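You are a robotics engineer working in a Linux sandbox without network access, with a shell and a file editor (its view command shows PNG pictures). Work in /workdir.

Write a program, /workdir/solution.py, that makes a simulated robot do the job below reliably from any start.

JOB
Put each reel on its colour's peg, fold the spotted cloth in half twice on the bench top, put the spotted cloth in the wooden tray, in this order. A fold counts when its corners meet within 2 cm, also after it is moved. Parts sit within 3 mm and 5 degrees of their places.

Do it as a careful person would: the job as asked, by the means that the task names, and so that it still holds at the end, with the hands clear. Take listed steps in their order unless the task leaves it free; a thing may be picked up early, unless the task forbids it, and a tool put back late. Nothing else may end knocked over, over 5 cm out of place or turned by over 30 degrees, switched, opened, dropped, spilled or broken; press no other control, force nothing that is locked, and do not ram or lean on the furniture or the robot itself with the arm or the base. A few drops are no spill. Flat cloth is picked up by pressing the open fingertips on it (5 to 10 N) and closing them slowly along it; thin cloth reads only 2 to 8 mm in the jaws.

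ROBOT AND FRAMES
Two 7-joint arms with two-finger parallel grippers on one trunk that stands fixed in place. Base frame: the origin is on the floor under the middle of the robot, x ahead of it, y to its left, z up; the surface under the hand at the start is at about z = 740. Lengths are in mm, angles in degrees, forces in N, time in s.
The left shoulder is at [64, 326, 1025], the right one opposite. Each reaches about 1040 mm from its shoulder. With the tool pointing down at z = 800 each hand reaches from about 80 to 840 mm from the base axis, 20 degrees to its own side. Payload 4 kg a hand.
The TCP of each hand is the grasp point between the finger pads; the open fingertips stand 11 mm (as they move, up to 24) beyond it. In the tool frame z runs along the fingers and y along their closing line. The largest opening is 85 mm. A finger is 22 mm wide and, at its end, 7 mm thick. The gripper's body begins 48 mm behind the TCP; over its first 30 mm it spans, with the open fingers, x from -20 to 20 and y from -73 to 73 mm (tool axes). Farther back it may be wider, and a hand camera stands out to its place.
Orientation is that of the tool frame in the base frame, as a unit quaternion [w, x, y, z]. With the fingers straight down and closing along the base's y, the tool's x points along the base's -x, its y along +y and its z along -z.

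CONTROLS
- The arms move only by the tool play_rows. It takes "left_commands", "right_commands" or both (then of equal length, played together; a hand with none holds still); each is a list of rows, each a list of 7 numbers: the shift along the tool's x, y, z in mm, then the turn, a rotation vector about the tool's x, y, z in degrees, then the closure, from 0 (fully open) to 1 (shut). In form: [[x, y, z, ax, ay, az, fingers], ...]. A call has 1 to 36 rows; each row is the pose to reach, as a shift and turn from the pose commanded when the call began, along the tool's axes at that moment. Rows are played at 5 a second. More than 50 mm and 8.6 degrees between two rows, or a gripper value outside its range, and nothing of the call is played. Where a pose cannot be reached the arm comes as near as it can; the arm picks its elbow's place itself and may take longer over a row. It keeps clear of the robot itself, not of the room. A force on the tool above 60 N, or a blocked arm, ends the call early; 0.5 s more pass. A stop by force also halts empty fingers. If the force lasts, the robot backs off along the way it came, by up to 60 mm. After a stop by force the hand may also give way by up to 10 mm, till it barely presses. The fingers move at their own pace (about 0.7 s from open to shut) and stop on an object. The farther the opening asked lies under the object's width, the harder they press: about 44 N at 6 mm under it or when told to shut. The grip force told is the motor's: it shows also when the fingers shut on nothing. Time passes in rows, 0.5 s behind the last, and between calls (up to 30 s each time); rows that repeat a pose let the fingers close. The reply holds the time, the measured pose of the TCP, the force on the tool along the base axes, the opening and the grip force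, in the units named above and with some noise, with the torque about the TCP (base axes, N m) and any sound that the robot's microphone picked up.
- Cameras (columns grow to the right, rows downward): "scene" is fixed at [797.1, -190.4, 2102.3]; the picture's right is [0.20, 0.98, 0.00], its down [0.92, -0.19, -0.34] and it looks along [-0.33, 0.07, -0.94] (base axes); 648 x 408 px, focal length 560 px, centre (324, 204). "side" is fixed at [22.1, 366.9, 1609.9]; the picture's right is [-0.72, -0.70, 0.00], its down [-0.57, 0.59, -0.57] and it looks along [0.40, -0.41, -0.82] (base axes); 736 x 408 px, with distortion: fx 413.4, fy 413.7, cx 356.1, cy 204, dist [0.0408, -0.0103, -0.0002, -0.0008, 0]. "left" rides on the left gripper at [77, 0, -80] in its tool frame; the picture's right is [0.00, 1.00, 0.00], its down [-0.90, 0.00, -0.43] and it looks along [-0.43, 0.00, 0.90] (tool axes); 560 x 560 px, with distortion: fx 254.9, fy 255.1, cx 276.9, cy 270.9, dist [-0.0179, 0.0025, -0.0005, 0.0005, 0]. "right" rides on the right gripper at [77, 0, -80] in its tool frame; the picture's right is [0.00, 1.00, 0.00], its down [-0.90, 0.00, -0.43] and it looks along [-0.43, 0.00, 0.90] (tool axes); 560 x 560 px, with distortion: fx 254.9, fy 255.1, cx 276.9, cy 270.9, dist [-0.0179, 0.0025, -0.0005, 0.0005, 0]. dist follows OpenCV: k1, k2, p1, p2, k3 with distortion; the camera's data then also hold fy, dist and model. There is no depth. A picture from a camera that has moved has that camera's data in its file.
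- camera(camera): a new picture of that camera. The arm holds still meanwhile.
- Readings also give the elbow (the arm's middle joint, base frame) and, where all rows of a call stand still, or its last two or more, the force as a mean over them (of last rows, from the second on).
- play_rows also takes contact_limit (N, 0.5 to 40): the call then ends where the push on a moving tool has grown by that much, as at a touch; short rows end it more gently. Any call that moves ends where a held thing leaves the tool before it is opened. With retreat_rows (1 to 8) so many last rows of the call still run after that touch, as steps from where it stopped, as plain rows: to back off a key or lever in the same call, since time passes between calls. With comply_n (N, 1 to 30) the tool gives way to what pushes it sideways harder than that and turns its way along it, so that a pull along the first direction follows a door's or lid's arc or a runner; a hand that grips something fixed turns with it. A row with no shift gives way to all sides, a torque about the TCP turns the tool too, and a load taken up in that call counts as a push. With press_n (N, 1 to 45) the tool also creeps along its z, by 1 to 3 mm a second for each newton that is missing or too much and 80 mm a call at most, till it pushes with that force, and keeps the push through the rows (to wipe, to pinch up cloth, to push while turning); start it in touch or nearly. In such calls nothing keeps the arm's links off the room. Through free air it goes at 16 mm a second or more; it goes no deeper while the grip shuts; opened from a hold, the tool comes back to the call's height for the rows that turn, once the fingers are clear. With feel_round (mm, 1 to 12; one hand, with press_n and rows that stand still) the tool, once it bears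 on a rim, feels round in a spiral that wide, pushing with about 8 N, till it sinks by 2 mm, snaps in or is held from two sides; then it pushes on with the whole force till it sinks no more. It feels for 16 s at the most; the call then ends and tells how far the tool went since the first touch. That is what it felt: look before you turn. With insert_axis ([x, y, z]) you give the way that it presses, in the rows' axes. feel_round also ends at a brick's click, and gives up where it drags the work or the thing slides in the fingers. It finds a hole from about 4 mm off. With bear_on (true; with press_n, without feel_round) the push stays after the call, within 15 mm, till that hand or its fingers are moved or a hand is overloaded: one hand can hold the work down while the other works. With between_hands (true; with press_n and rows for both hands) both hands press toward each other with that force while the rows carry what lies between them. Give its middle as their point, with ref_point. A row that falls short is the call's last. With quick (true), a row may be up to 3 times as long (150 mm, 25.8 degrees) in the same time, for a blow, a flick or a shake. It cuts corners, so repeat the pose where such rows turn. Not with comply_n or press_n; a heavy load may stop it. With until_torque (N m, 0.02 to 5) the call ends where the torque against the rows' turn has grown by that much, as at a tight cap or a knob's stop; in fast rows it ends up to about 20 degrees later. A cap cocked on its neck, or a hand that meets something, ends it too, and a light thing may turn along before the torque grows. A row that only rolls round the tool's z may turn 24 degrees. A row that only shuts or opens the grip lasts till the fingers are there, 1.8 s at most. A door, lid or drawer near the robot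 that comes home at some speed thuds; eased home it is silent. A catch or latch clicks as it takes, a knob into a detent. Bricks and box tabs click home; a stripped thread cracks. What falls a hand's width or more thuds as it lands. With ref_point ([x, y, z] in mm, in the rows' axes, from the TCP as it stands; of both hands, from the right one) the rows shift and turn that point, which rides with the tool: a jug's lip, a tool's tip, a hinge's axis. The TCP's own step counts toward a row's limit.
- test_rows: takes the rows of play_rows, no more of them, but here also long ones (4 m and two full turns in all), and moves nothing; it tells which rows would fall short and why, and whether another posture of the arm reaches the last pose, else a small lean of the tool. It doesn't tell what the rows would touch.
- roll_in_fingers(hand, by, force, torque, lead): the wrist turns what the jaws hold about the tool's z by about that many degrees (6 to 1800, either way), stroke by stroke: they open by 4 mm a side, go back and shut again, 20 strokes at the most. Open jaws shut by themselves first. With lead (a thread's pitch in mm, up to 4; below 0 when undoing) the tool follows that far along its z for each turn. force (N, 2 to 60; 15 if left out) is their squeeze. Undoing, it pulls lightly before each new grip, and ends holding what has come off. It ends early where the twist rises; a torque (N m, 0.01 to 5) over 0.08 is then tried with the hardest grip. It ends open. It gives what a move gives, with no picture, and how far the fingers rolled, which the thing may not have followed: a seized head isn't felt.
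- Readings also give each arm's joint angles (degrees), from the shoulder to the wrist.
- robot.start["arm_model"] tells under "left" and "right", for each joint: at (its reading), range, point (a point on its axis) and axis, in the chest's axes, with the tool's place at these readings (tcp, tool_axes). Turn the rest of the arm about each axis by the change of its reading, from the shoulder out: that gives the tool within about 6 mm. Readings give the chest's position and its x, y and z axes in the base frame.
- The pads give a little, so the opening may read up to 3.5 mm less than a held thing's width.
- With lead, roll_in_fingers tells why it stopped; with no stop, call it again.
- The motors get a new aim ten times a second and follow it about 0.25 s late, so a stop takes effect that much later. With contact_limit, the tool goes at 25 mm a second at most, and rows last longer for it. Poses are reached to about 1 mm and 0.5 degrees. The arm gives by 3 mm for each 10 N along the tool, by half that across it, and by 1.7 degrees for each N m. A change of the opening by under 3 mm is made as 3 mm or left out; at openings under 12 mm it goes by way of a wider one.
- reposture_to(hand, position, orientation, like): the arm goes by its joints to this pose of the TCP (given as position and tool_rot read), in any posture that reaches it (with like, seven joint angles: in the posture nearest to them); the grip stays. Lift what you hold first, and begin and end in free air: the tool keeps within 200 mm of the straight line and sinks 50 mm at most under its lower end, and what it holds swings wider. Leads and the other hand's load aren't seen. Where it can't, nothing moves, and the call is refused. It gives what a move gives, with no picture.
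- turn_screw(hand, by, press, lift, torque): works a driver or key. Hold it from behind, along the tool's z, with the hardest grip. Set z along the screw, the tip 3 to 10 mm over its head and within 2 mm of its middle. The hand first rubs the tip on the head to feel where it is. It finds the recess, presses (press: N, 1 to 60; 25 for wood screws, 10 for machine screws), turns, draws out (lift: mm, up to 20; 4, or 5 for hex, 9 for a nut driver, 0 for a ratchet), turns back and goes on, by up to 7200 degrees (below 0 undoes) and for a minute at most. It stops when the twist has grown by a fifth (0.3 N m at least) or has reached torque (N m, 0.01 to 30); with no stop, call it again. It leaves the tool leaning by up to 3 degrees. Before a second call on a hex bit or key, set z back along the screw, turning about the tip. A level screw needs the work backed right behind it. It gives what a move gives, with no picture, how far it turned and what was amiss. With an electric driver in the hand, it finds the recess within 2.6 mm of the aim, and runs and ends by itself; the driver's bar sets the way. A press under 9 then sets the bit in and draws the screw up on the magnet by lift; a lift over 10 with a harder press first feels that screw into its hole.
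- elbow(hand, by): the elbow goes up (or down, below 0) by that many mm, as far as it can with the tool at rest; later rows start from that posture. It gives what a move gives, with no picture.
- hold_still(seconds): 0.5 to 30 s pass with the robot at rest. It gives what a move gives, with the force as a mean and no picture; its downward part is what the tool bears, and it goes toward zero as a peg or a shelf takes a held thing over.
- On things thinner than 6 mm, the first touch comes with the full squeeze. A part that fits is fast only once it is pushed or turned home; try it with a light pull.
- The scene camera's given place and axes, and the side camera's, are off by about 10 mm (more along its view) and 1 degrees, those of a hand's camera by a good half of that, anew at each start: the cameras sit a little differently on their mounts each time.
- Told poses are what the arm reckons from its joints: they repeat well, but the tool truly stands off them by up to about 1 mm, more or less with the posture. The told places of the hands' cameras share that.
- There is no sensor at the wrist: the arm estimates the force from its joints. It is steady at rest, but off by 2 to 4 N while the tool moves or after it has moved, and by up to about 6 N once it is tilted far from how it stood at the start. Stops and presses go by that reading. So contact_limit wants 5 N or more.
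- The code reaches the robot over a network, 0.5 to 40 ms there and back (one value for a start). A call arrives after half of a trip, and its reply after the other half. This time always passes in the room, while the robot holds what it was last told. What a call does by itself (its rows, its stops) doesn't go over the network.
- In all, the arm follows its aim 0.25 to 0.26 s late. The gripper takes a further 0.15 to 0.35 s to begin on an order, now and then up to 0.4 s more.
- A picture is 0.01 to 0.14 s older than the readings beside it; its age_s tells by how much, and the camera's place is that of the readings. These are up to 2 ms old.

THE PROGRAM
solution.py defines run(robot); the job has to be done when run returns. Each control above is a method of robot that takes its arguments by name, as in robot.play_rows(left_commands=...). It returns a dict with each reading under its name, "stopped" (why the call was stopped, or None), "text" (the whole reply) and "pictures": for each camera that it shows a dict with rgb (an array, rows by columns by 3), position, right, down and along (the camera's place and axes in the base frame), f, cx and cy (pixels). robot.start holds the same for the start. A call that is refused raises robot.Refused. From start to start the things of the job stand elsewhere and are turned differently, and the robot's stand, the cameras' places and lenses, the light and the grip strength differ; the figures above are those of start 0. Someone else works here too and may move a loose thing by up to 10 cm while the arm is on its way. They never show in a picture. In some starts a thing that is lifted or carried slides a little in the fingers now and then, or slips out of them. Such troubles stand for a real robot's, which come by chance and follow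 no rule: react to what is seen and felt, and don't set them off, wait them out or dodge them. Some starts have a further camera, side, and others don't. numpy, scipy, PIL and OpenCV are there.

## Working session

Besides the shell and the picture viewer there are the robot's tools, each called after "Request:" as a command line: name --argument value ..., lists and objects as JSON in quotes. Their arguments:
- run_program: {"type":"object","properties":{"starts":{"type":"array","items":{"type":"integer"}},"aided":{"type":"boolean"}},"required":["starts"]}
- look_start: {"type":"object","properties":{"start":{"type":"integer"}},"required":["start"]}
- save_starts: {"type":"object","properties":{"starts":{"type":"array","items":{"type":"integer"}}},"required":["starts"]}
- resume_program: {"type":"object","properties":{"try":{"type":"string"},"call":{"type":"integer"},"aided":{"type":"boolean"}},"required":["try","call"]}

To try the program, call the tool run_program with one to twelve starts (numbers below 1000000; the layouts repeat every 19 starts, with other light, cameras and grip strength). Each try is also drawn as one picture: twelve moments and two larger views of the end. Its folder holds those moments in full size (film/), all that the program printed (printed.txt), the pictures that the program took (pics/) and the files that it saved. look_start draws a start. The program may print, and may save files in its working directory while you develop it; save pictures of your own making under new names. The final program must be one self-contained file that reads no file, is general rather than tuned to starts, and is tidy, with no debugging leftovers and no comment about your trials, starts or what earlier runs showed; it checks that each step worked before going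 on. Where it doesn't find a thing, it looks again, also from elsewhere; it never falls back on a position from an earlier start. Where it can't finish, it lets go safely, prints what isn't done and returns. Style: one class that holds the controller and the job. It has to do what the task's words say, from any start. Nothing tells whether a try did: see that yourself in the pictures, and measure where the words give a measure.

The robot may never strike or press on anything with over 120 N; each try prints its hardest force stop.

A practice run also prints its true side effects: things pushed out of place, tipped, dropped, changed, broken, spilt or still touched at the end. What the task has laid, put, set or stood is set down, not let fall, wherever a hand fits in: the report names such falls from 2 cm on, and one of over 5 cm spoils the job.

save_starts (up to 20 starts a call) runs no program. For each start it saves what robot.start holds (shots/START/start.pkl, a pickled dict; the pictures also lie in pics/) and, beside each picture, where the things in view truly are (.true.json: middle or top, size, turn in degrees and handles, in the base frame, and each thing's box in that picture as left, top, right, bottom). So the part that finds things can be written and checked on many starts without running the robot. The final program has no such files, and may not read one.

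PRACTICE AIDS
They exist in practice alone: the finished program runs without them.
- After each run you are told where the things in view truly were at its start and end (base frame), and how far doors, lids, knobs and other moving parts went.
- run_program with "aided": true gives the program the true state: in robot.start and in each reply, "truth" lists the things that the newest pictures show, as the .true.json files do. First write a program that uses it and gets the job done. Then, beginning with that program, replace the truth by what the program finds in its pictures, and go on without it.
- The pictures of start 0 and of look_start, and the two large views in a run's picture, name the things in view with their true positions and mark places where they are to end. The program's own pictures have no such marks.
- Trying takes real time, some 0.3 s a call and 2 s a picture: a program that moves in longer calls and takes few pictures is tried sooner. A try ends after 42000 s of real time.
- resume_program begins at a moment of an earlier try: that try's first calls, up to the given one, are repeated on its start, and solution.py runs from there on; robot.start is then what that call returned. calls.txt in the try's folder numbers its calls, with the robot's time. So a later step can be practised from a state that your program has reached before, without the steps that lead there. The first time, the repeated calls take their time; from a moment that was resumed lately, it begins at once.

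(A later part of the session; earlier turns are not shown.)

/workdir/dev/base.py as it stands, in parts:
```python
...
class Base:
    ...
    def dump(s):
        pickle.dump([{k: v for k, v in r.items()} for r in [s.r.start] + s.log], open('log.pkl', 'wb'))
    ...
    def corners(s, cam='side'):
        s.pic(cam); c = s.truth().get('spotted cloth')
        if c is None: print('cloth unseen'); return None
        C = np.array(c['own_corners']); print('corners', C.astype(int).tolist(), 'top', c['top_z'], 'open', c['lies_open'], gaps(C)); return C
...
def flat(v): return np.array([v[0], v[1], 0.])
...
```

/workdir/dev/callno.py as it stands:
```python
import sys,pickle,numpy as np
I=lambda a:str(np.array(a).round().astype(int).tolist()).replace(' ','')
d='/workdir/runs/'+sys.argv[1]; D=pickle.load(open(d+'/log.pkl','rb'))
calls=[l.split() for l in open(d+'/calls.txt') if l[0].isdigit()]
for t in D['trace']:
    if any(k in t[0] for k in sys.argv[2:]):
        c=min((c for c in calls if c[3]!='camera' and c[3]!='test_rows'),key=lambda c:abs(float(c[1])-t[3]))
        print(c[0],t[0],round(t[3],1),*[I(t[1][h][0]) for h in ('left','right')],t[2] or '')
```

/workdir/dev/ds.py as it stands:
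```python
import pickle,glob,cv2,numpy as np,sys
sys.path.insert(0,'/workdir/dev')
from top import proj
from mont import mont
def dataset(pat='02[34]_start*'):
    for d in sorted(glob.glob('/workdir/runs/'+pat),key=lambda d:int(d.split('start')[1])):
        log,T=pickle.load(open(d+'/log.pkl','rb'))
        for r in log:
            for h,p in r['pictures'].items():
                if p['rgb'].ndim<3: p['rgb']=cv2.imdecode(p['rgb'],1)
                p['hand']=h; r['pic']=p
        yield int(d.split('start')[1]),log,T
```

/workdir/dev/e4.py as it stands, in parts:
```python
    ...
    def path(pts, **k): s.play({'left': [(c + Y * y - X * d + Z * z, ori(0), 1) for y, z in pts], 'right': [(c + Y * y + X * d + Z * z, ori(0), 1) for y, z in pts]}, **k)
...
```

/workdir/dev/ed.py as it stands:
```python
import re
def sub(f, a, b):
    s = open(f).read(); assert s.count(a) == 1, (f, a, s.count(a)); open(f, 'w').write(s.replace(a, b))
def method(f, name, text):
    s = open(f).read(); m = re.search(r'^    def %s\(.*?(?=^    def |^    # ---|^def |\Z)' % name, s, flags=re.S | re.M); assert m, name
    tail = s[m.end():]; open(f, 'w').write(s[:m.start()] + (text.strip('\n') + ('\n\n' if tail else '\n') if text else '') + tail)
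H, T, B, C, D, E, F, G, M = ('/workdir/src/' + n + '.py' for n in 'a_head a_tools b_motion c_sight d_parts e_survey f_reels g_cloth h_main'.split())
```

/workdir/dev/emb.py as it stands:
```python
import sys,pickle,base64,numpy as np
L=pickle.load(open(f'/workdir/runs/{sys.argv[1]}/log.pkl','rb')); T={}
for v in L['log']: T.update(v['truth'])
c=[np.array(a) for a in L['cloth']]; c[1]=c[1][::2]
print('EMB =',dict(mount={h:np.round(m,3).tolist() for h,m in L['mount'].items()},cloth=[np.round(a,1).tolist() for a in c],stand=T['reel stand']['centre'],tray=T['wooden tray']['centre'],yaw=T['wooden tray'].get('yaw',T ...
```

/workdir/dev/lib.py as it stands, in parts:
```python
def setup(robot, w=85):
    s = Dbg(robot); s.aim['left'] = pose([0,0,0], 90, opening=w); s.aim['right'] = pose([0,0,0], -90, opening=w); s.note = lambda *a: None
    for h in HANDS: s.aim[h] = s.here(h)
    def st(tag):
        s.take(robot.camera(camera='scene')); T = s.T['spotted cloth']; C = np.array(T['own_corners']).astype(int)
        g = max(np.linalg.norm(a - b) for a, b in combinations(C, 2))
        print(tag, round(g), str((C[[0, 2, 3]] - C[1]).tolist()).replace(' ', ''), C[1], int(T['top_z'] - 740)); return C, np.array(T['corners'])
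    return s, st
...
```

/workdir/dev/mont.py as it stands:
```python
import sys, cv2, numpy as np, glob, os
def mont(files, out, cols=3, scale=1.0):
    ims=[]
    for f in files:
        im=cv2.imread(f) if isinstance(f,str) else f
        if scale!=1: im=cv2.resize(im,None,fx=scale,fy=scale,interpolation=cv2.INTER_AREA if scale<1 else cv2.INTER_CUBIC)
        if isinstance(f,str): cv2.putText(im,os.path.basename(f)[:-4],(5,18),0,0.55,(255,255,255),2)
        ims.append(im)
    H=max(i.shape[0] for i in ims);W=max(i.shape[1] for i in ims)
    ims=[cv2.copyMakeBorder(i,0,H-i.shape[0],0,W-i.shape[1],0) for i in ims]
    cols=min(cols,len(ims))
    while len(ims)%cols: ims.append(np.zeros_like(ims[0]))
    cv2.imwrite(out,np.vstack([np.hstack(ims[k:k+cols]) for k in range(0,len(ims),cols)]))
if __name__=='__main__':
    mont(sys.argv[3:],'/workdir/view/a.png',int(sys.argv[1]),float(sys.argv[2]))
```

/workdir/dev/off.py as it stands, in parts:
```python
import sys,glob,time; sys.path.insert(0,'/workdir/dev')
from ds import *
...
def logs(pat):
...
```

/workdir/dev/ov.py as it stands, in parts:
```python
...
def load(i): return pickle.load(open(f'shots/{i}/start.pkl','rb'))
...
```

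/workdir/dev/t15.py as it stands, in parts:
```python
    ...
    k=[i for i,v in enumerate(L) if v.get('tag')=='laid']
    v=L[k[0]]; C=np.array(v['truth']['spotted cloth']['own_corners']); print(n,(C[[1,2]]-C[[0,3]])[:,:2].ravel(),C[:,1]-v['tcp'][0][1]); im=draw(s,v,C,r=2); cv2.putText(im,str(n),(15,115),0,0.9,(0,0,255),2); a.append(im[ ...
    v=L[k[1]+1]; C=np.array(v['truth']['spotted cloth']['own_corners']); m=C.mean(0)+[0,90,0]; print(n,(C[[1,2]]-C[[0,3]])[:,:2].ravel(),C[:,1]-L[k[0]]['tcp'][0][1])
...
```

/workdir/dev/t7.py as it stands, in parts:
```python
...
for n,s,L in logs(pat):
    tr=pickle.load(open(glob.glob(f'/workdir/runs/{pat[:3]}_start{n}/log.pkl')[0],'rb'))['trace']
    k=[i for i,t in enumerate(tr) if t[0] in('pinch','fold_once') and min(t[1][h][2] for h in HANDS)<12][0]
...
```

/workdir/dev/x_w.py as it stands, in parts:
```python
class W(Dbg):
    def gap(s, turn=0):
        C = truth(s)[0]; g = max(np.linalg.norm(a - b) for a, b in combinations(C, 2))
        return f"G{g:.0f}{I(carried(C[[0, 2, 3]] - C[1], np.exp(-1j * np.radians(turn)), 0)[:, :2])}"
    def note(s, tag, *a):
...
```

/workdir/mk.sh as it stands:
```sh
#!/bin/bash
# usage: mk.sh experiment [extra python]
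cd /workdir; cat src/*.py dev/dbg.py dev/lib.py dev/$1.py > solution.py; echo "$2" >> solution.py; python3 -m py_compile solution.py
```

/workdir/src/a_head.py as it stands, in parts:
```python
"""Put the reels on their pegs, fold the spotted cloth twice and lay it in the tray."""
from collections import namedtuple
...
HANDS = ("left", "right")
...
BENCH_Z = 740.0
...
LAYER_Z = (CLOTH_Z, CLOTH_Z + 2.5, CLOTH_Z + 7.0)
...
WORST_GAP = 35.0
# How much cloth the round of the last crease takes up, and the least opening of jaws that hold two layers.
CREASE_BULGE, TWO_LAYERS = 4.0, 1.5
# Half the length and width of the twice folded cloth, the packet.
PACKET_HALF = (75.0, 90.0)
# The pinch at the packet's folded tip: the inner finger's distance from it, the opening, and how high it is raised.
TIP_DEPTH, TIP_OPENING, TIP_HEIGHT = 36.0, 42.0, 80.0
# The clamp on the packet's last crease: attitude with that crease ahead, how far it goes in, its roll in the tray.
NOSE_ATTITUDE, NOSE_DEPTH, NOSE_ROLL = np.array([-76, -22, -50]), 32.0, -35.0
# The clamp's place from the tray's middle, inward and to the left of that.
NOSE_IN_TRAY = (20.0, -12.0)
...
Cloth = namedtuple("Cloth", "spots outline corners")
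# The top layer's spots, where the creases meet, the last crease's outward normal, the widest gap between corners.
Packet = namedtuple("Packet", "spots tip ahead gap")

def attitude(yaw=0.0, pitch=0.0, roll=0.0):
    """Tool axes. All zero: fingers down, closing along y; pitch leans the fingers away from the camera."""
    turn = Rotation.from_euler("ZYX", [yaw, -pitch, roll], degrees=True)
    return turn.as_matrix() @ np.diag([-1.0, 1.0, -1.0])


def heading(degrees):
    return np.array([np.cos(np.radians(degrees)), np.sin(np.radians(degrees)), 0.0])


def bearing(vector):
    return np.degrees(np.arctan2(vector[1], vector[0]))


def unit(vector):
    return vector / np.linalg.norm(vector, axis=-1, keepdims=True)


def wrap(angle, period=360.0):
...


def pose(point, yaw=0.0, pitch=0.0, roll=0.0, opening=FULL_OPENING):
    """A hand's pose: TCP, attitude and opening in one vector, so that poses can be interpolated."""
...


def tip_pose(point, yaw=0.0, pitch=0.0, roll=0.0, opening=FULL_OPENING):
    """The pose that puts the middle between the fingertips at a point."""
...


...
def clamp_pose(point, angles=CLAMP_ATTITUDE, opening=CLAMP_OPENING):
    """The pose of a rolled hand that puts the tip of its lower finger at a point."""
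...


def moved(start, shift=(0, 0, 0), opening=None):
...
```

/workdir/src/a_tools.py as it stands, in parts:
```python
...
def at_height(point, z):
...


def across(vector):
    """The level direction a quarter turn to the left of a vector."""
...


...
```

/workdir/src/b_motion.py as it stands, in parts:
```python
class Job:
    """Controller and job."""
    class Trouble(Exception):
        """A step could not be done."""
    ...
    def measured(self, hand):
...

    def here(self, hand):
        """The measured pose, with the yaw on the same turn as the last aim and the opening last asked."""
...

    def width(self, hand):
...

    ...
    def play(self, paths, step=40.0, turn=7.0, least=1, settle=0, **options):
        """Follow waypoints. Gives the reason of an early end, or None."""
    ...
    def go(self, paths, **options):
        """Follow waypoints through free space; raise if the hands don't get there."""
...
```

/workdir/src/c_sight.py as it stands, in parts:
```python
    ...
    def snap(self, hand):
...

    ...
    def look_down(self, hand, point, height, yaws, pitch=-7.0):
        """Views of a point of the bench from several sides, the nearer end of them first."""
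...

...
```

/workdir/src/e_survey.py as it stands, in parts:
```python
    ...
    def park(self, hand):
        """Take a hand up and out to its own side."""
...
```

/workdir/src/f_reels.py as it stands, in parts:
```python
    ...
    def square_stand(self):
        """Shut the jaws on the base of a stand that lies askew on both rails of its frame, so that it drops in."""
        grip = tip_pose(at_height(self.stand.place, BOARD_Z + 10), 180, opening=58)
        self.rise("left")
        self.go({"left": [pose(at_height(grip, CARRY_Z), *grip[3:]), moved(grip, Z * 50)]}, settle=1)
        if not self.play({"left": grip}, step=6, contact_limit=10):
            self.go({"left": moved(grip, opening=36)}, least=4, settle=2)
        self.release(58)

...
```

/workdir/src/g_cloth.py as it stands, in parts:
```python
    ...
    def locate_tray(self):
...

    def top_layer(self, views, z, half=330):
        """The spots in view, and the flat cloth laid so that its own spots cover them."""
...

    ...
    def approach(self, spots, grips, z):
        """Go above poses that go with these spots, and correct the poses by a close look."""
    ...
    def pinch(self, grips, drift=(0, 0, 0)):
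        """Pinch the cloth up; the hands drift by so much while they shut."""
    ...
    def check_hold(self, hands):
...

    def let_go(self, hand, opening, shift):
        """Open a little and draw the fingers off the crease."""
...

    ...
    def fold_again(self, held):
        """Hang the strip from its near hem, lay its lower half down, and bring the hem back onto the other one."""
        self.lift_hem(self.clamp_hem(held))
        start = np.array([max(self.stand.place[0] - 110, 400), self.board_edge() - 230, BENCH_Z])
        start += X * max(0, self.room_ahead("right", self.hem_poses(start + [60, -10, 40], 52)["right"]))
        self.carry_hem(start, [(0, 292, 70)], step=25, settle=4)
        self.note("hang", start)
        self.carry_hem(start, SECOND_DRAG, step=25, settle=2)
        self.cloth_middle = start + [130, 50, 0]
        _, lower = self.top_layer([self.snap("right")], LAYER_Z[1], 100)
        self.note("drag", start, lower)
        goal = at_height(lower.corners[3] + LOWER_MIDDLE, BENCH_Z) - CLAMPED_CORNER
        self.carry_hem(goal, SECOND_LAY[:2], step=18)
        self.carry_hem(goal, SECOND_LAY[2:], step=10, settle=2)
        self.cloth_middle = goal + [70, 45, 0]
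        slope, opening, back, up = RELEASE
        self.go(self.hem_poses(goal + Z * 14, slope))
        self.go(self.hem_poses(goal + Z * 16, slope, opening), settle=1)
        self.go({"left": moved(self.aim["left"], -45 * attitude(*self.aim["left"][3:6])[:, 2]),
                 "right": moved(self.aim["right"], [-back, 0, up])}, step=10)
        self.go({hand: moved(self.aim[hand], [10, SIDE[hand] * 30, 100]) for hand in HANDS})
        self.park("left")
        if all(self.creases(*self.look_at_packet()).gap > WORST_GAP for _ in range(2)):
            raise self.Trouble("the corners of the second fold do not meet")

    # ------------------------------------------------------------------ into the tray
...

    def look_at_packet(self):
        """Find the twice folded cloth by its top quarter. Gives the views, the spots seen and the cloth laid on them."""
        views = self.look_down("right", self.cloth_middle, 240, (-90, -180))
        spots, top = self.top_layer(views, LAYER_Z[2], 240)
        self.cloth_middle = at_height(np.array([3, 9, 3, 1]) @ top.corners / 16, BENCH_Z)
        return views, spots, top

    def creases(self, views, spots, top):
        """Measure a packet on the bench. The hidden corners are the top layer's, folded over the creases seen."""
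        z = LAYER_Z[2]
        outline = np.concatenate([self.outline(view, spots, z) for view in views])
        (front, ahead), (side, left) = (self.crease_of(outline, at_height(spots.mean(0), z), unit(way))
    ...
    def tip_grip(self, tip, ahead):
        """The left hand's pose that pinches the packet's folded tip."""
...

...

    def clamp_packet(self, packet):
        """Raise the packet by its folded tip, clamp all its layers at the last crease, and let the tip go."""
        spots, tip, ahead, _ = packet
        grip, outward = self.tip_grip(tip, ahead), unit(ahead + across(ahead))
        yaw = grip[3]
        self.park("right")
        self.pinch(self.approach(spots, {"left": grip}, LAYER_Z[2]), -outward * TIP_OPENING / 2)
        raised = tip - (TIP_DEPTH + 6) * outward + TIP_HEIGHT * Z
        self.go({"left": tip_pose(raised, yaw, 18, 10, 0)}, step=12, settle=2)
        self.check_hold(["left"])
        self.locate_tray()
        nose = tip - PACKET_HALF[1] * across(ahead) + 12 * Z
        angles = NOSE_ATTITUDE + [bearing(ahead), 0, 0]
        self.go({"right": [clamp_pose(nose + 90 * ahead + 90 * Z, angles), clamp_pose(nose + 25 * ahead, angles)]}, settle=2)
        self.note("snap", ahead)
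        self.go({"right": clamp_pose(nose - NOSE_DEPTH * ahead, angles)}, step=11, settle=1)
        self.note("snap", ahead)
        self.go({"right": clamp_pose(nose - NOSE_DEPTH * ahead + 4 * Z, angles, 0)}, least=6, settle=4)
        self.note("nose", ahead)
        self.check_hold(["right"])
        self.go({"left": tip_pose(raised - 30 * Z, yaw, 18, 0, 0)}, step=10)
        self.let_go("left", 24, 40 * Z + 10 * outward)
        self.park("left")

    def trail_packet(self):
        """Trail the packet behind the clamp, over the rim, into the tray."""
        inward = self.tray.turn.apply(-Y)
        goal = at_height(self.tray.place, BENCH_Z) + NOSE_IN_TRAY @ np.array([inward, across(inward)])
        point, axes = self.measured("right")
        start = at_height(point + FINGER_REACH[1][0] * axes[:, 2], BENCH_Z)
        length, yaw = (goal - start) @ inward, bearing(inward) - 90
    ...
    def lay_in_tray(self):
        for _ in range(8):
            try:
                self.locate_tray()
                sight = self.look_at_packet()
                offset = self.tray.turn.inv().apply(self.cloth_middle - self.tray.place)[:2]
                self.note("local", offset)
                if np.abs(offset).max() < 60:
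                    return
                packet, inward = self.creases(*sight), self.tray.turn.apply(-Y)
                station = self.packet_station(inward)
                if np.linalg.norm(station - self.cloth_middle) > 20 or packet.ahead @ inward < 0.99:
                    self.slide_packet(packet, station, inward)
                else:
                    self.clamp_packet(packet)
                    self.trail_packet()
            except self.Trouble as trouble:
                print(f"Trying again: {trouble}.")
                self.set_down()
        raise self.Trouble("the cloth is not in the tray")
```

View /workdir/view/a.png

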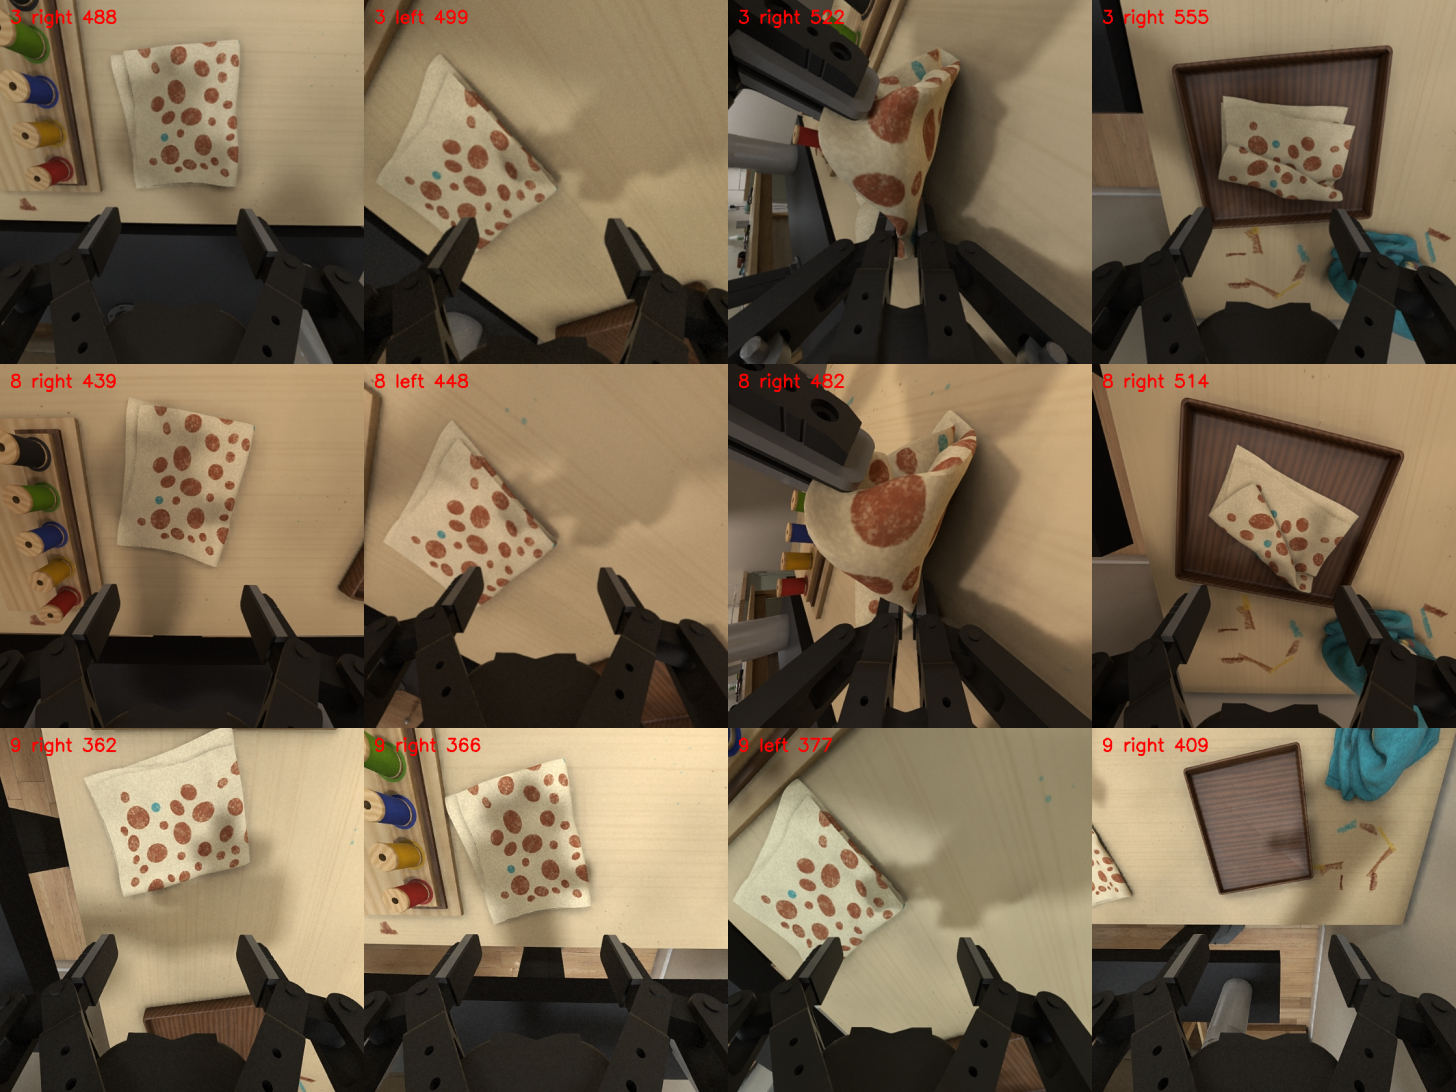

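```bash
cd /workdir; cat > dev/t17.py <<'EOF'
import sys; sys.path.insert(0,'/workdir/dev')
from off import *
from mont import mont
I=lambda a:str(np.array(a).round().astype(int).tolist()).replace(' ','')
a=[]; Job.note=lambda *a:None
for pat in sys.argv[1:]:
  for n,s,L in logs(pat):
    tr=pickle.load(open(glob.glob(f'/workdir/runs/{pat[:3]}_start{n}/log.pkl')[0],'rb'))['trace']
    P=[t for t in tr if t[0]=='pinch' and t[1]['left'][0][3]>150]
    if not P: continue
    t0=P[0][3]; k=max(i for i,v in enumerate(L) if v['clock']<t0)
    views=L[k-2:k]; T=views[0]['truth']['spotted cloth']; s.cloth_middle=np.array(T['centre'])
    spots,top=s.top_layer(views,LAYER_Z[2],240); u,w=unit(top.corners[2]-top.corners[1]),unit(top.corners[0]-top.corners[1])
    pk=s.creases(views,spots,top); d=pk.tip-top.corners.mean(0)
    Q=np.array(T['corners']); q=Q[np.argmax(Q@(u+w))]-top.corners.mean(0); C=np.array(T['own_corners'])
    N=[t for t in tr if t[0]=='clamp_packet' and t[1]['right'][0][6]==0]
    g=P[0][1]['left'][0]; tipL=g[:3]+attitude(*g[3:6])[:,2]*24-top.corners.mean(0)
    print(pat[:3],n,'tip',I([d@u,d@w]),'ang',round(wrap(bearing(pk.ahead)-bearing(u))),'true',I([q@u,q@w]),'c1err',I((top.corners[1]-C[1])[:2]),'pinch',I([tipL@u,tipL@w]),'w',P[-1][1]['left'][2],'N',N and N[0][1]['right'][2],round(pk.gap))
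    if N:
        v=min(L,key=lambda v:abs(v['clock']-N[0][3])); im=v['rgb'][:,:,::-1].copy(); cv2.putText(im,f"{pat[:3]} {n} {N[0][1]['right'][2]}",(15,35),0,0.9,(0,0,255),2); a.append(im[:440,60:420])
mont(a,'/workdir/view/a.png',6,0.65)
EOF
python3 dev/t17.py "089*" "093*"
```

```text
089 1 tip [-7,-1] ang 1 true [-12,-5] c1err [0,-1] pinch [-16,-10] w 2.8 N 3.6 20
089 2 tip [-6,0] ang 3 true [-10,-6] c1err [-1,2] pinch [-14,-3] w 2.8 N 4.0 37
089 5 tip [-7,-1] ang 3 true [-8,-6] c1err [0,2] pinch [-14,-10] w 2.3 N 3.6 14
089 71 tip [-7,-2] ang 1 true [-9,-9] c1err [0,2] pinch [-17,-10] w 2.8 N 3.7 9
089 73 tip [-3,-1] ang 0 true [-10,-7] c1err [0,0] pinch [-14,-9] w 2.4 N 3.6 13
093 0 tip [-5,-4] ang 2 true [-8,-6] c1err [-1,3] pinch [-14,-10] w 3.2 N 3.6 34
093 3 tip [-5,-1] ang 2 true [-8,-7] c1err [0,3] pinch [-15,-9] w 3.3 N 10.4 21
093 6 tip [-3,0] ang 2 true [-9,-8] c1err [0,3] pinch [-13,-6] w 3.6 N 3.2 14
093 7 tip [-7,-2] ang 3 true [-11,-6] c1err [-1,-1] pinch [-15,-11] w 3.2 N 3.2 23
093 8 tip [-4,-1] ang 1 true [-8,-6] c1err [0,2] pinch [-14,-8] w 2.4 N 6.5 8
093 9 tip [3,-1] ang 5 true [-8,-8] c1err [-1,2] pinch [1,-11] w 0.0 N [] 108
093 61 tip [-6,-1] ang 2 true [-7,-7] c1err [-1,3] pinch [-15,-17] w 3.3 N 3.3 31
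093 67 tip [-2,-3] ang 0 true [-6,-9] c1err [1,2] pinch [-10,-12] w 3.2 N 3.2 24
```

View /workdir/view/a.png

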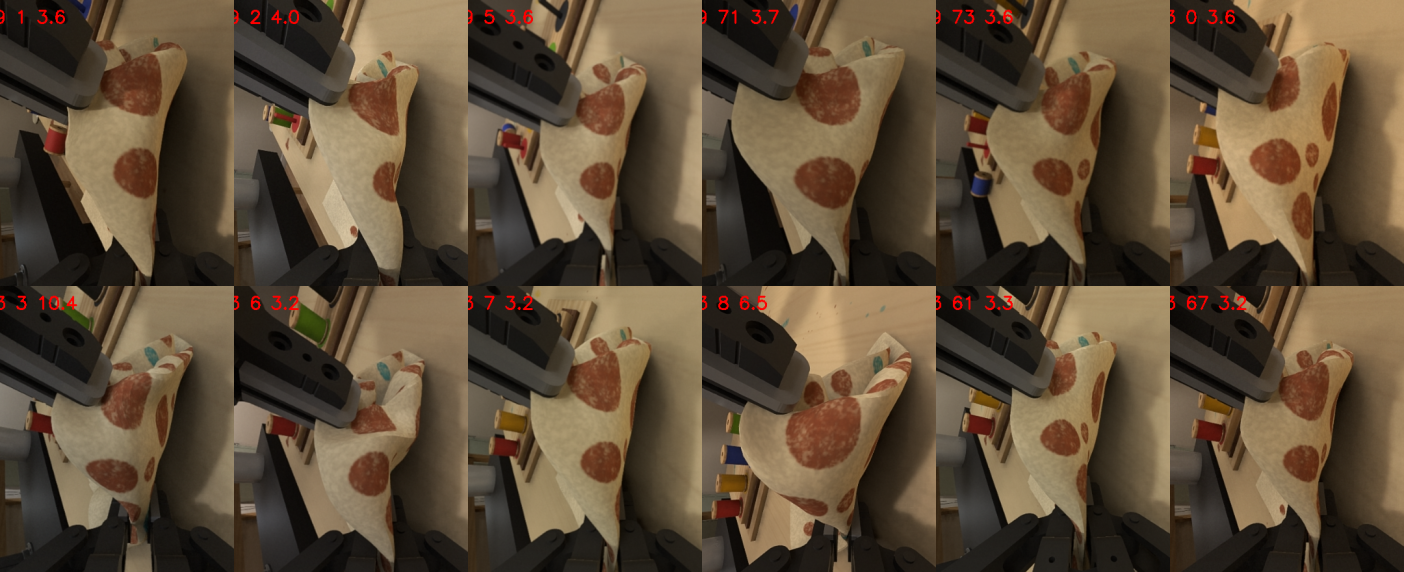

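```bash
cd /workdir; python3 dev/callno.py 093_start3 clamp_packet pinch approach | tail -15;  python3 dev/callno.py 093_start8 clamp_packet pinch approach | tail -14 | head -9; cat dev/x_z.py | head -40
```

```text
279 approach 346.9 [333,-188,822,-6,0,0,85] [600,-215,822,-6,0,0,85] 
284 pinch 351.6 [333,-189,764,-6,0,0,38] [602,-215,764,-6,0,0,38] 
286 pinch 355.9 [333,-190,766,-6,0,0,0] [603,-214,765,-6,0,0,0] 
340 approach 445.1 [401,249,990,90,0,0,85] [561,-163,819,-90,0,0,85] 
365 clamp_packet 489.3 [401,249,990,90,0,0,85] [286,-109,940,-180,-7,0,85] 
368 approach 499.0 [435,-169,825,231,0,-7,85] [400,-532,992,-90,0,0,85] 
372 pinch 503.4 [439,-170,765,231,0,-6,42] [400,-532,992,-90,0,0,85] 
373 clamp_packet 505.1 [424,-157,767,231,0,-7,0] [400,-532,992,-90,0,0,85] 
374 pinch 506.5 [424,-157,767,231,0,-7,0] [400,-532,992,-90,0,0,85] 
375 clamp_packet 508.8 [413,-141,840,230,18,9,0] [400,-532,992,-90,0,0,85] 
382 clamp_packet 517.4 [413,-141,839,230,18,9,0] [346,-213,783,-161,-22,-50,54] 
383 clamp_packet 519.4 [413,-141,839,230,18,9,0] [340,-156,783,-161,-22,-50,54] 
384 clamp_packet 521.9 [413,-141,839,230,18,9,0] [354,-174,771,-160,-22,-50,0] 
386 clamp_packet 523.1 [418,-145,813,231,18,0,0] [354,-173,770,-160,-22,-50,0] 
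390 clamp_packet 528.0 [425,-152,940,231,18,0,85] [354,-173,771,-160,-22,-50,0] 
239 pinch 305.1 [407,-61,764,-24,0,0,38] [653,-171,765,-24,0,0,38] 
241 pinch 309.6 [407,-62,766,-24,0,0,0] [654,-171,766,-24,0,0,0] 
299 approach 412.1 [400,347,989,90,0,0,85] [534,-64,819,-90,0,0,85] 
319 clamp_packet 439.9 [401,347,989,90,0,0,85] [425,-10,940,-180,-8,0,85] 
322 approach 448.4 [560,-88,824,215,0,-7,85] [401,-430,989,-90,0,0,85] 
326 pinch 452.8 [563,-91,765,215,0,-7,42] [401,-430,989,-90,0,0,85] 
327 clamp_packet 454.4 [551,-74,767,215,0,-7,0] [401,-430,989,-90,0,0,85] 
328 pinch 455.7 [551,-73,767,215,0,-7,0] [401,-430,989,-90,0,0,85] 
329 clamp_packet 458.1 [545,-57,839,215,18,10,0] [401,-430,989,-90,0,0,85] 
def find_tip(s, yaws):
    z = LAYER_Z[2]
    views = s.look_down('right', s.cloth_middle, 240, yaws)
    spots, top = s.top_layer(views, z, 200)
    outline = np.concatenate([s.outline(view, spots, z) for view in views])
    m = at_height(spots.mean(0), z)
    (p, a), (q, b) = (s.crease_of(outline, m, unit(top.corners[k] - top.corners[1])) for k in (2, 0))
    tip = at_height(meeting_point(np.array([p, q]), np.array([across(a), across(b)]))[0], BENCH_Z)
    print(I(tip[:2]), round(bearing(a)), round(bearing(b)), gap(s, bearing(a)), end=' ')
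    return tip, a, b
def run(robot):
    s, st = setup(robot); restore(s)
    try:
        tip, a, b = find_tip(s, (-90, -180)); d = unit(a + b); T = bearing(a)
        if MODE == 'straddle': grip = tip_pose(tip - DEPTH * d, bearing(d), opening=OPEN); drift = 0 * d
        if MODE == 'tip': grip = tip_pose(tip + (OPEN / 2 - DEPTH) * d + 3 * Z, bearing(d) - 90, 0, -7, OPEN); drift = -d * OPEN / 2
        if MODE == 'nose': grip = tip_pose(tip - SIDEW * b + (OPEN / 2 - DEPTH) * a + 3 * Z, T - 90, 0, -9, OPEN); drift = -a * OPEN / 2
        s.go({'right': [moved(grip, Z * 90), moved(grip, Z * 22)]}, settle=1)
        s.touch_down({'right': grip}); s.snap('right')
        here = s.here('right'); reach = np.interp(OPEN, *FINGER_REACH)
        s.play({'right': [moved(here, drift * t + Z * (np.interp(OPEN * (1 - t), *FINGER_REACH) - reach), OPEN * (1 - t)) for t in np.linspace(0, 1, 9)[1:]]}, press_n=PN)
        for _ in range(3):
            s.go({'right': moved(s.here('right'), Z * 2, 0)}, settle=3)
            if s.state["right_grip_force"] > 9: break
        s.snap('right'); print('w', s.width('right'), gap(s, T), end=' '); at = s.here('right')
        for part in ([(10, 25), (30, 55)], [(130, 55)], [(200, 45), (300, 8)]):
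            s.go({'right': [moved(at, d * x + Z * h) for x, h in part]}, step=14); print(gap(s, T), end=' ')
            if len(part) == 1: s.snap('right')
        s.let_go("right", 30, Z * 35 + 10 * d); print(gap(s, T))
        s.snap('right')
    except Job.Trouble as e: print('TROUBLE', e, [l[:200] for l in s.state['text'].split('\n') if 'reach' in l])
    finally: s.dump()
```

```bash
cd /workdir; cat > dev/x_a4.py <<'EOF'
def run(robot):
    s, st = setup(robot, 0); s.aim['left'][3] = 230; s.aim['right'][6] = 85
    for h in HANDS: s.aim[h] = s.here(h)
    g = s.here('left'); yaw = g[3]; outward = heading(yaw - 270); ahead = heading(yaw - 270 - 45)
    p, R = s.measured('left'); tip = at_height(p + R[:, 2] * 24, BENCH_Z) + TIP_DEPTH * outward
    nose = tip - PACKET_HALF[1] * across(ahead) + 12 * Z; angles = NOSE_ATTITUDE + [bearing(ahead), 0, 0]
    s.go({'right': pose(nose + 130 * ahead + 110 * Z, bearing(ahead) - 180, 25)}); s.snap('right')
    for d, h, pitch, roll, wait in STEPS:
        s.go({"left": tip_pose(tip + d[0] * ahead + d[1] * across(ahead) + h * Z, yaw, pitch, roll, 0)}, step=12, settle=2)
        if wait: robot.hold_still(seconds=wait)
        s.snap('right'); print(gap(s, bearing(ahead)), end=' ')
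    s.dump()
EOF
cat > dev/t18.py <<'EOF'
import sys; sys.path.insert(0,'/workdir/dev')
from off import *
from mont import mont
a=[]
for pat in sys.argv[2:]:
  for n,s,L in logs(pat):
    for i,v in enumerate(L):
        im=v['rgb'][:,:,::-1].copy()[20:400,90:470]; cv2.putText(im,f"{pat[:3]} {i}",(15,30),0,0.9,(0,0,255),2); a.append(im)
mont(a,'/workdir/view/a.png',int(sys.argv[1]),0.8)
EOF
./mk.sh x_a4 "STEPS=[((-30,-30),40,9,5,0),((-30,-30),80,18,10,0),((-30,-30),80,18,10,12),((-18,-18),80,18,10,0),((-5,-5),80,18,10,0),((10,-5),80,18,10,0),((10,-5),65,18,10,0)]"
```

```text
(no output)
```

Request:
resume_program --try "093_start3" --call 374 --aided true

```text
start 3: the program ran to its end; ended at 536 s after 25 calls; force stops 0; side effects: cover cloth is still touched; picture: runs/094_start3/film.png
truly, at the start (base frame, mm): red waxed thread reel middle [385.0, 145.0, 769.0], turned -90.0 degrees; yellow waxed thread reel middle [543.0, 57.0, 760.0], turned -76.0 degrees; blue waxed thread reel middle [217.0, 138.0, 754.0], turned -93.0 degrees; green waxed thread reel middle [313.0, 200.0, 760.0], turned -44.0 degrees; black waxed thread reel middle [444.0, 145.0, 769.0], turned -90.0 degrees; spotted cloth middle [462.0, -204.0, 741.0], its own corners [[321.0, -5.0, 741.0], [295.0, -366.0, 741.0], [594.0, -396.0, 741.0], [620.0, -35.0, 742.0]], 100% lying open; bench top top [585.0, -255.0, 740.0], turned -90.0 degrees; sewing tray top [384.0, -513.0, 745.0], turned -85.0 degrees; reel stand middle [385.0, 60.0, 771.0], turned -90.0 degrees; reel board middle [385.0, 100.0, 747.0], turned -90.0 degrees; wooden tray middle [384.0, -513.0, 752.0], turned -85.0 degrees
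truly, at the end (base frame, mm): red waxed thread reel middle [287.0, 60.0, 783.0], turned -85.0 degrees; yellow waxed thread reel middle [336.0, 60.0, 783.0], turned -76.0 degrees; blue waxed thread reel middle [385.0, 59.0, 783.0], turned 5.0 degrees; green waxed thread reel middle [434.0, 60.0, 783.0], turned -45.0 degrees; black waxed thread reel middle [483.0, 60.0, 783.0], turned -90.0 degrees; spotted cloth middle [396.0, -173.0, 756.0], its own corners [[321.0, -93.0, 744.0], [323.0, -106.0, 747.0], [317.0, -101.0, 741.0], [323.0, -101.0, 743.0]], 22% lying open; bench top top [585.0, -255.0, 740.0], turned -90.0 degrees; sewing tray top [384.0, -513.0, 745.0], turned -85.0 degrees; wooden tray middle [384.0, -513.0, 752.0], turned -85.0 degrees; reel stand middle [385.0, 60.0, 771.0], turned -90.0 degrees; reel board middle [385.0, 100.0, 747.0], turned -90.0 degrees
G13[[-12,-3],[-5,-6],[-4,0]] G13[[-12,-2],[-5,-7],[-4,-1]] G14[[-13,-2],[-5,-6],[-4,0]] G14[[-13,-2],[-5,-6],[-5,1]] G13[[-12,-3],[-5,-7],[-4,0]] G13[[-13,-1],[-6,-5],[-5,1]] G13[[-13,-1],[-6,-5],[-5,1]]
```

```bash
cd /workdir; python3 dev/t18.py 4 "094*"
```

```text
(no output)
```

View /workdir/view/a.png

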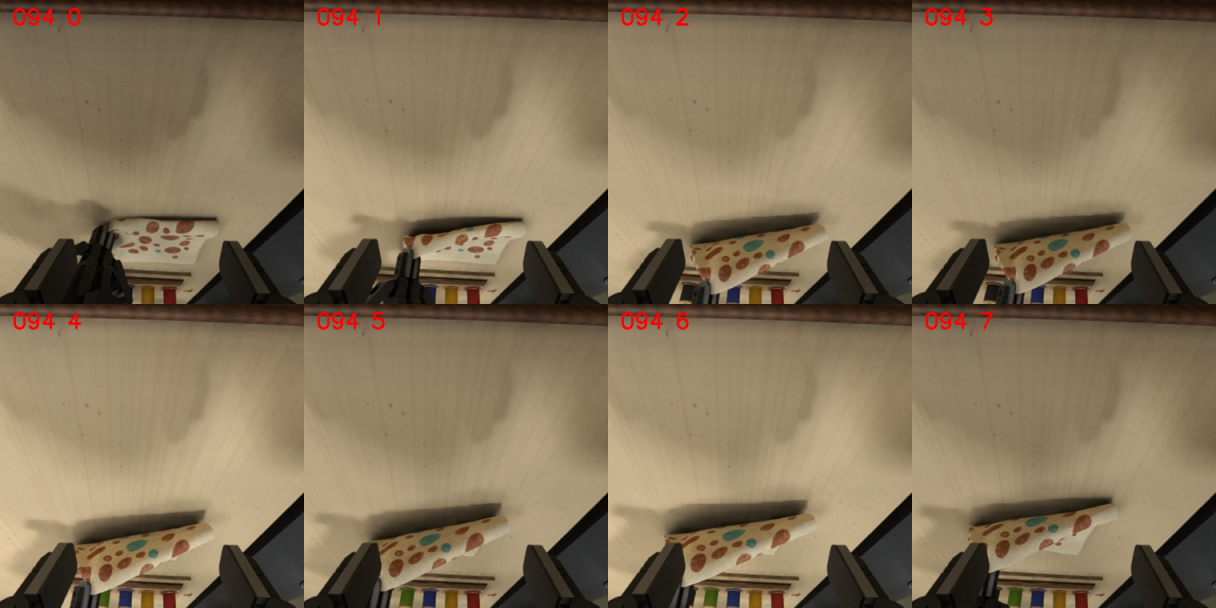

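```bash
cd /workdir; sed -i "s/s.go({'right': pose(nose + 130 \* ahead + 110 \* Z, bearing(ahead) - 180, 25)}); s.snap('right')/first = 1/; s/        if wait: robot.hold_still(seconds=wait)/        if first: s.go({'right': [clamp_pose(nose + 90 * ahead + 90 * Z, angles), clamp_pose(nose + 45 * ahead, angles)]}, settle=2); first = 0/" dev/x_a4.py; ./mk.sh x_a4 "STEPS=[((-25,-25),40,10,0,0),((-25,-25),50,10,0,0),((-25,-25),60,10,0,0),((-25,-25),60,18,0,0),((-25,-25),60,18,10,0),((-30,-30),70,18,10,0),((-30,-30),80,18,10,0),((-25,-25),55,18,0,0)]"
```

```text
(no output)
```

Request:
resume_program --try "093_start3" --call 374 --aided true

```text
start 3: the program ran to its end; ended at 522 s after 25 calls; force stops 0; side effects: cover cloth is still touched; picture: runs/095_start3/film.png
truly, at the start (base frame, mm): red waxed thread reel middle [385.0, 145.0, 769.0], turned -90.0 degrees; yellow waxed thread reel middle [543.0, 57.0, 760.0], turned -76.0 degrees; blue waxed thread reel middle [217.0, 138.0, 754.0], turned -93.0 degrees; green waxed thread reel middle [313.0, 200.0, 760.0], turned -44.0 degrees; black waxed thread reel middle [444.0, 145.0, 769.0], turned -90.0 degrees; spotted cloth middle [462.0, -204.0, 741.0], its own corners [[321.0, -5.0, 741.0], [295.0, -366.0, 741.0], [594.0, -396.0, 741.0], [620.0, -35.0, 742.0]], 100% lying open; bench top top [585.0, -255.0, 740.0], turned -90.0 degrees; sewing tray top [384.0, -513.0, 745.0], turned -85.0 degrees; reel stand middle [385.0, 60.0, 771.0], turned -90.0 degrees; reel board middle [385.0, 100.0, 747.0], turned -90.0 degrees; wooden tray middle [384.0, -513.0, 752.0], turned -85.0 degrees
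truly, at the end (base frame, mm): red waxed thread reel middle [287.0, 60.0, 783.0], turned -85.0 degrees; yellow waxed thread reel middle [336.0, 60.0, 783.0], turned -76.0 degrees; blue waxed thread reel middle [385.0, 59.0, 783.0], turned 5.0 degrees; green waxed thread reel middle [434.0, 60.0, 783.0], turned -45.0 degrees; black waxed thread reel middle [483.0, 60.0, 783.0], turned -90.0 degrees; spotted cloth middle [369.0, -140.0, 753.0], its own corners [[290.0, -63.0, 744.0], [293.0, -75.0, 747.0], [286.0, -71.0, 741.0], [292.0, -71.0, 743.0]], 22% lying open; bench top top [585.0, -255.0, 740.0], turned -90.0 degrees; sewing tray top [384.0, -513.0, 745.0], turned -85.0 degrees; reel stand middle [385.0, 60.0, 771.0], turned -90.0 degrees; reel board middle [385.0, 100.0, 747.0], turned -90.0 degrees; wooden tray middle [384.0, -513.0, 752.0], turned -85.0 degrees
G14[[-13,-3],[-5,-7],[-5,0]] G14[[-13,-3],[-5,-7],[-5,0]] G13[[-12,-3],[-5,-7],[-4,-1]] G13[[-12,-3],[-5,-7],[-4,-1]] G14[[-13,-2],[-6,-5],[-5,1]] G13[[-12,-2],[-5,-6],[-4,0]] G13[[-12,-2],[-5,-7],[-4,-1]] G13[[-12,-2],[-5,-7],[-4,-1]]
```

```bash
cd /workdir; sed -i 's/\[20:400,90:470\]/[60:440,80:460]/' dev/t18.py; python3 dev/t18.py 4 "095*"
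```

```text
(no output)
```

View /workdir/view/a.png

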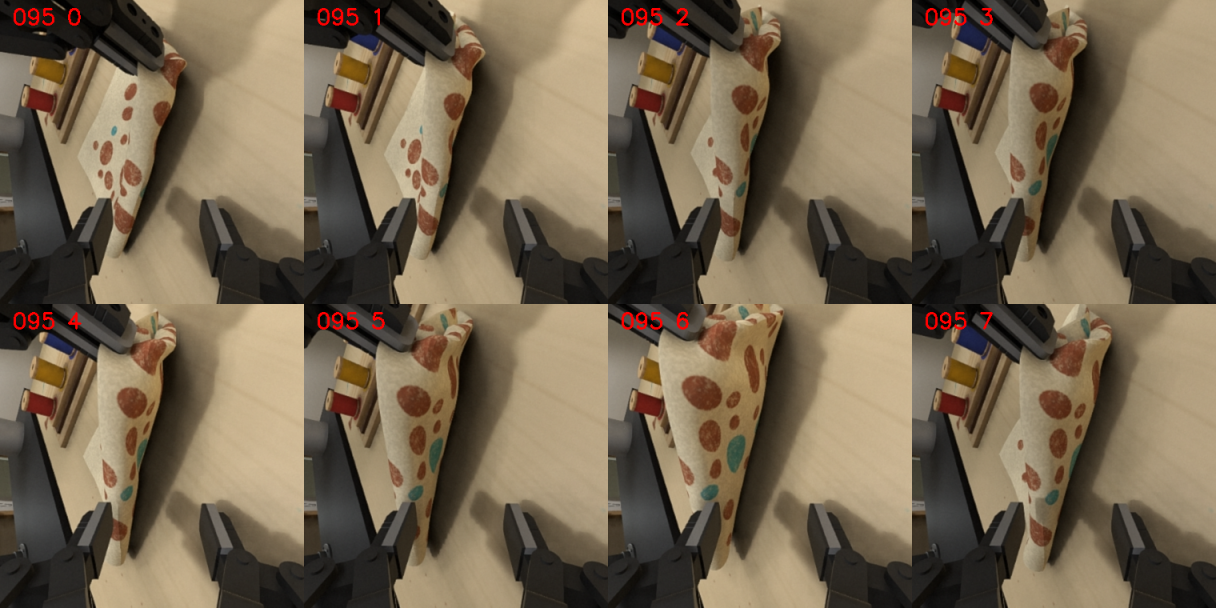

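```bash
cd /workdir; cat > /tmp/e4.py <<'EOF'
import sys; sys.path.insert(0,'/workdir/dev')
from ed import *
method(G,'crease_of',''); method(G,'creases','')
method(G,'look_at_packet','''
    def look_at_packet(self):
        """Find the twice folded cloth by the spots of its top quarter."""
        spots, top = self.top_layer(self.look_down("right", self.cloth_middle, 240, (-90, -180)), LAYER_Z[2], 240)
        ahead = heading(bearing(top.corners[2] - top.corners[1]) + CREASE_SKEW)
        axes = np.array([ahead, across(ahead)])
        tip = at_height(top.corners.mean(0), BENCH_Z) - TIP_ROUNDING @ axes
        self.cloth_middle = tip - PACKET_HALF @ axes
        self.note("packet", spots, ahead)
        return Packet(spots, tip, ahead, top.corners[1])
''')
sub(G,'''        if all(self.creases(*self.look_at_packet()).gap > WORST_GAP for _ in range(2)):
''','''        gap = flat(self.look_at_packet().corner - lower.corners[3])
        self.note("gap", gap)
        if np.linalg.norm(gap) > WORST_GAP:
''')
method(G,'clamp_packet','''
    def clamp_packet(self, packet):
        """Raise the packet by its folded tip, clamp all its layers at the last crease, and let the tip go."""
        spots, tip, ahead, _ = packet
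        grip, outward = self.tip_grip(tip, ahead), unit(ahead + across(ahead))
        pinched = tip - TIP_DEPTH * outward
        self.park("right")
        self.pinch(self.approach(spots, {"left": grip}, LAYER_Z[2]), -outward * TIP_OPENING / 2)
        self.go({"left": tip_pose(pinched + TIP_HEIGHT * Z, grip[3], 18, 5, 0)}, step=12, settle=2)
        self.check_hold(["left"])
        self.locate_tray()
        nose, angles = tip - PACKET_HALF[1] * across(ahead) + 12 * Z, NOSE_ATTITUDE + [bearing(ahead), 0, 0]
        way = [clamp_pose(nose + out * ahead + up * Z, angles, NOSE_OPENING) for out, up in NOSE_WAY]
        self.go({"right": way[:2]}, settle=2)
        self.note("snap", ahead)
        self.go({"right": way[2]}, step=11, settle=1)
        self.note("snap", ahead)
        self.go({"right": clamp_pose(nose + NOSE_WAY[2][0] * ahead + 4 * Z, angles, 0)}, least=7, settle=4)
        self.note("nose", ahead)
        if FOUR_LAYERS[0] < self.width("right") < FOUR_LAYERS[1]:
            self.go({"left": tip_pose(pinched + 48 * Z, grip[3], 18, 0, 0)}, step=10)
            self.let_go("left", 24, 40 * Z + 10 * outward)
            self.park("left")
            return
        self.go({"right": way[2]}, least=4, settle=2)
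        self.go({"right": way[1::-1]}, step=15)
        self.go({"left": tip_pose(tip + 14 * Z, grip[3], 0, -15, 0)}, step=10)
        self.let_go("left", 24, 30 * Z + 20 * outward)
        raise self.Trouble("the clamp did not take the cloth's crease cleanly")
''')
sub(G,'''                self.locate_tray()
                sight = self.look_at_packet()
''','''                self.park("left")
                self.locate_tray()
                packet, inward = self.look_at_packet(), self.tray.turn.apply(-Y)
''')
sub(G,'''                packet, inward = self.creases(*sight), self.tray.turn.apply(-Y)
''','')
sub(H,'''# How much cloth the round of the last crease takes up, and the least opening of jaws that hold two layers.
CREASE_BULGE, TWO_LAYERS = 4.0, 1.5
''','''# The least opening of jaws that hold two layers, and the range for four.
TWO_LAYERS, FOUR_LAYERS = 1.5, (2.0, 5.6)
''')
sub(H,'''PACKET_HALF = (75.0, 90.0)
''','''PACKET_HALF = (75.0, 90.0)
# How far the rounded creases stay behind the cloth's centre, and the last one's angle to the cloth's edge.
TIP_ROUNDING, CREASE_SKEW = (5.0, 1.5), 2.0
''')
sub(H,'36.0, 42.0, 80.0','36.0, 42.0, 66.0')
sub(H,'''attitude with that crease ahead, how far it goes in, its roll in the tray.
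NOSE_ATTITUDE, NOSE_DEPTH, NOSE_ROLL = np.array([-76, -22, -50]), 32.0, -35.0
''','''attitude with that crease ahead, opening, roll in the tray,
# and the way of its lower finger, outward and up from the crease.
NOSE_ATTITUDE, NOSE_OPENING, NOSE_ROLL = np.array([-76, -22, -50]), 66.0, -35.0
NOSE_WAY = ((90, 90), (35, 0), (-32, 0))
''')
sub(H,'''the last crease's outward normal, the widest gap between corners.
Packet = namedtuple("Packet", "spots tip ahead gap")''','''the last crease's outward normal, the top layer's corner.
Packet = namedtuple("Packet", "spots tip ahead corner")''')
s=open(T).read(); import re; s=re.sub(r'def folded\(.*?\n\n\n','',s,flags=re.S); open(T,'w').write(s)
sub(F,'''BOARD_Z + 10), 180''','''BOARD_Z + 12), 180''')
sub(F,'''            self.go({"left": moved(grip, opening=36)}, least=4, settle=2)
''','''            self.go({"left": moved(grip, opening=33)}, least=4, settle=2)
            self.play({"left": self.here("left")}, least=4, press_n=8, feel_round=6)
''')
W='/workdir/dev/x_w.py'
s=open(W).read(); s=re.sub(r"            if s.np == 1: p\(.*\n","            p(len(a[0]))\n            if s.np == 1: p(s.gap(bearing(a[1])))\n        if tag == 'gap': p('~' + I(-a[0][:2]))\n        if tag == 'snap' and globals().get('RES'): s.snap('right')\n",s); open(W,'w').write(s)
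EOF
python3 /tmp/e4.py; python3 dev/callno.py 093_start67 square | head -4; python3 dev/emb.py 093_start3 > /tmp/emb; ./mk.sh x_w "$(cat /tmp/emb); RES='s.lay_in_tray()'"
```

```text
106 square_stand 137.8 [385,107,828,180,0,0,58] [400,-521,991,-90,0,0,85] 
108 square_stand 143.0 [386,107,779,180,0,0,36] [400,-521,991,-90,0,0,85] 
121 square_stand 161.8 [385,108,828,180,0,0,58] [400,-521,991,-90,0,0,85] 
123 square_stand 166.0 [386,107,778,180,0,0,36] [400,-521,991,-90,0,0,85] 
```

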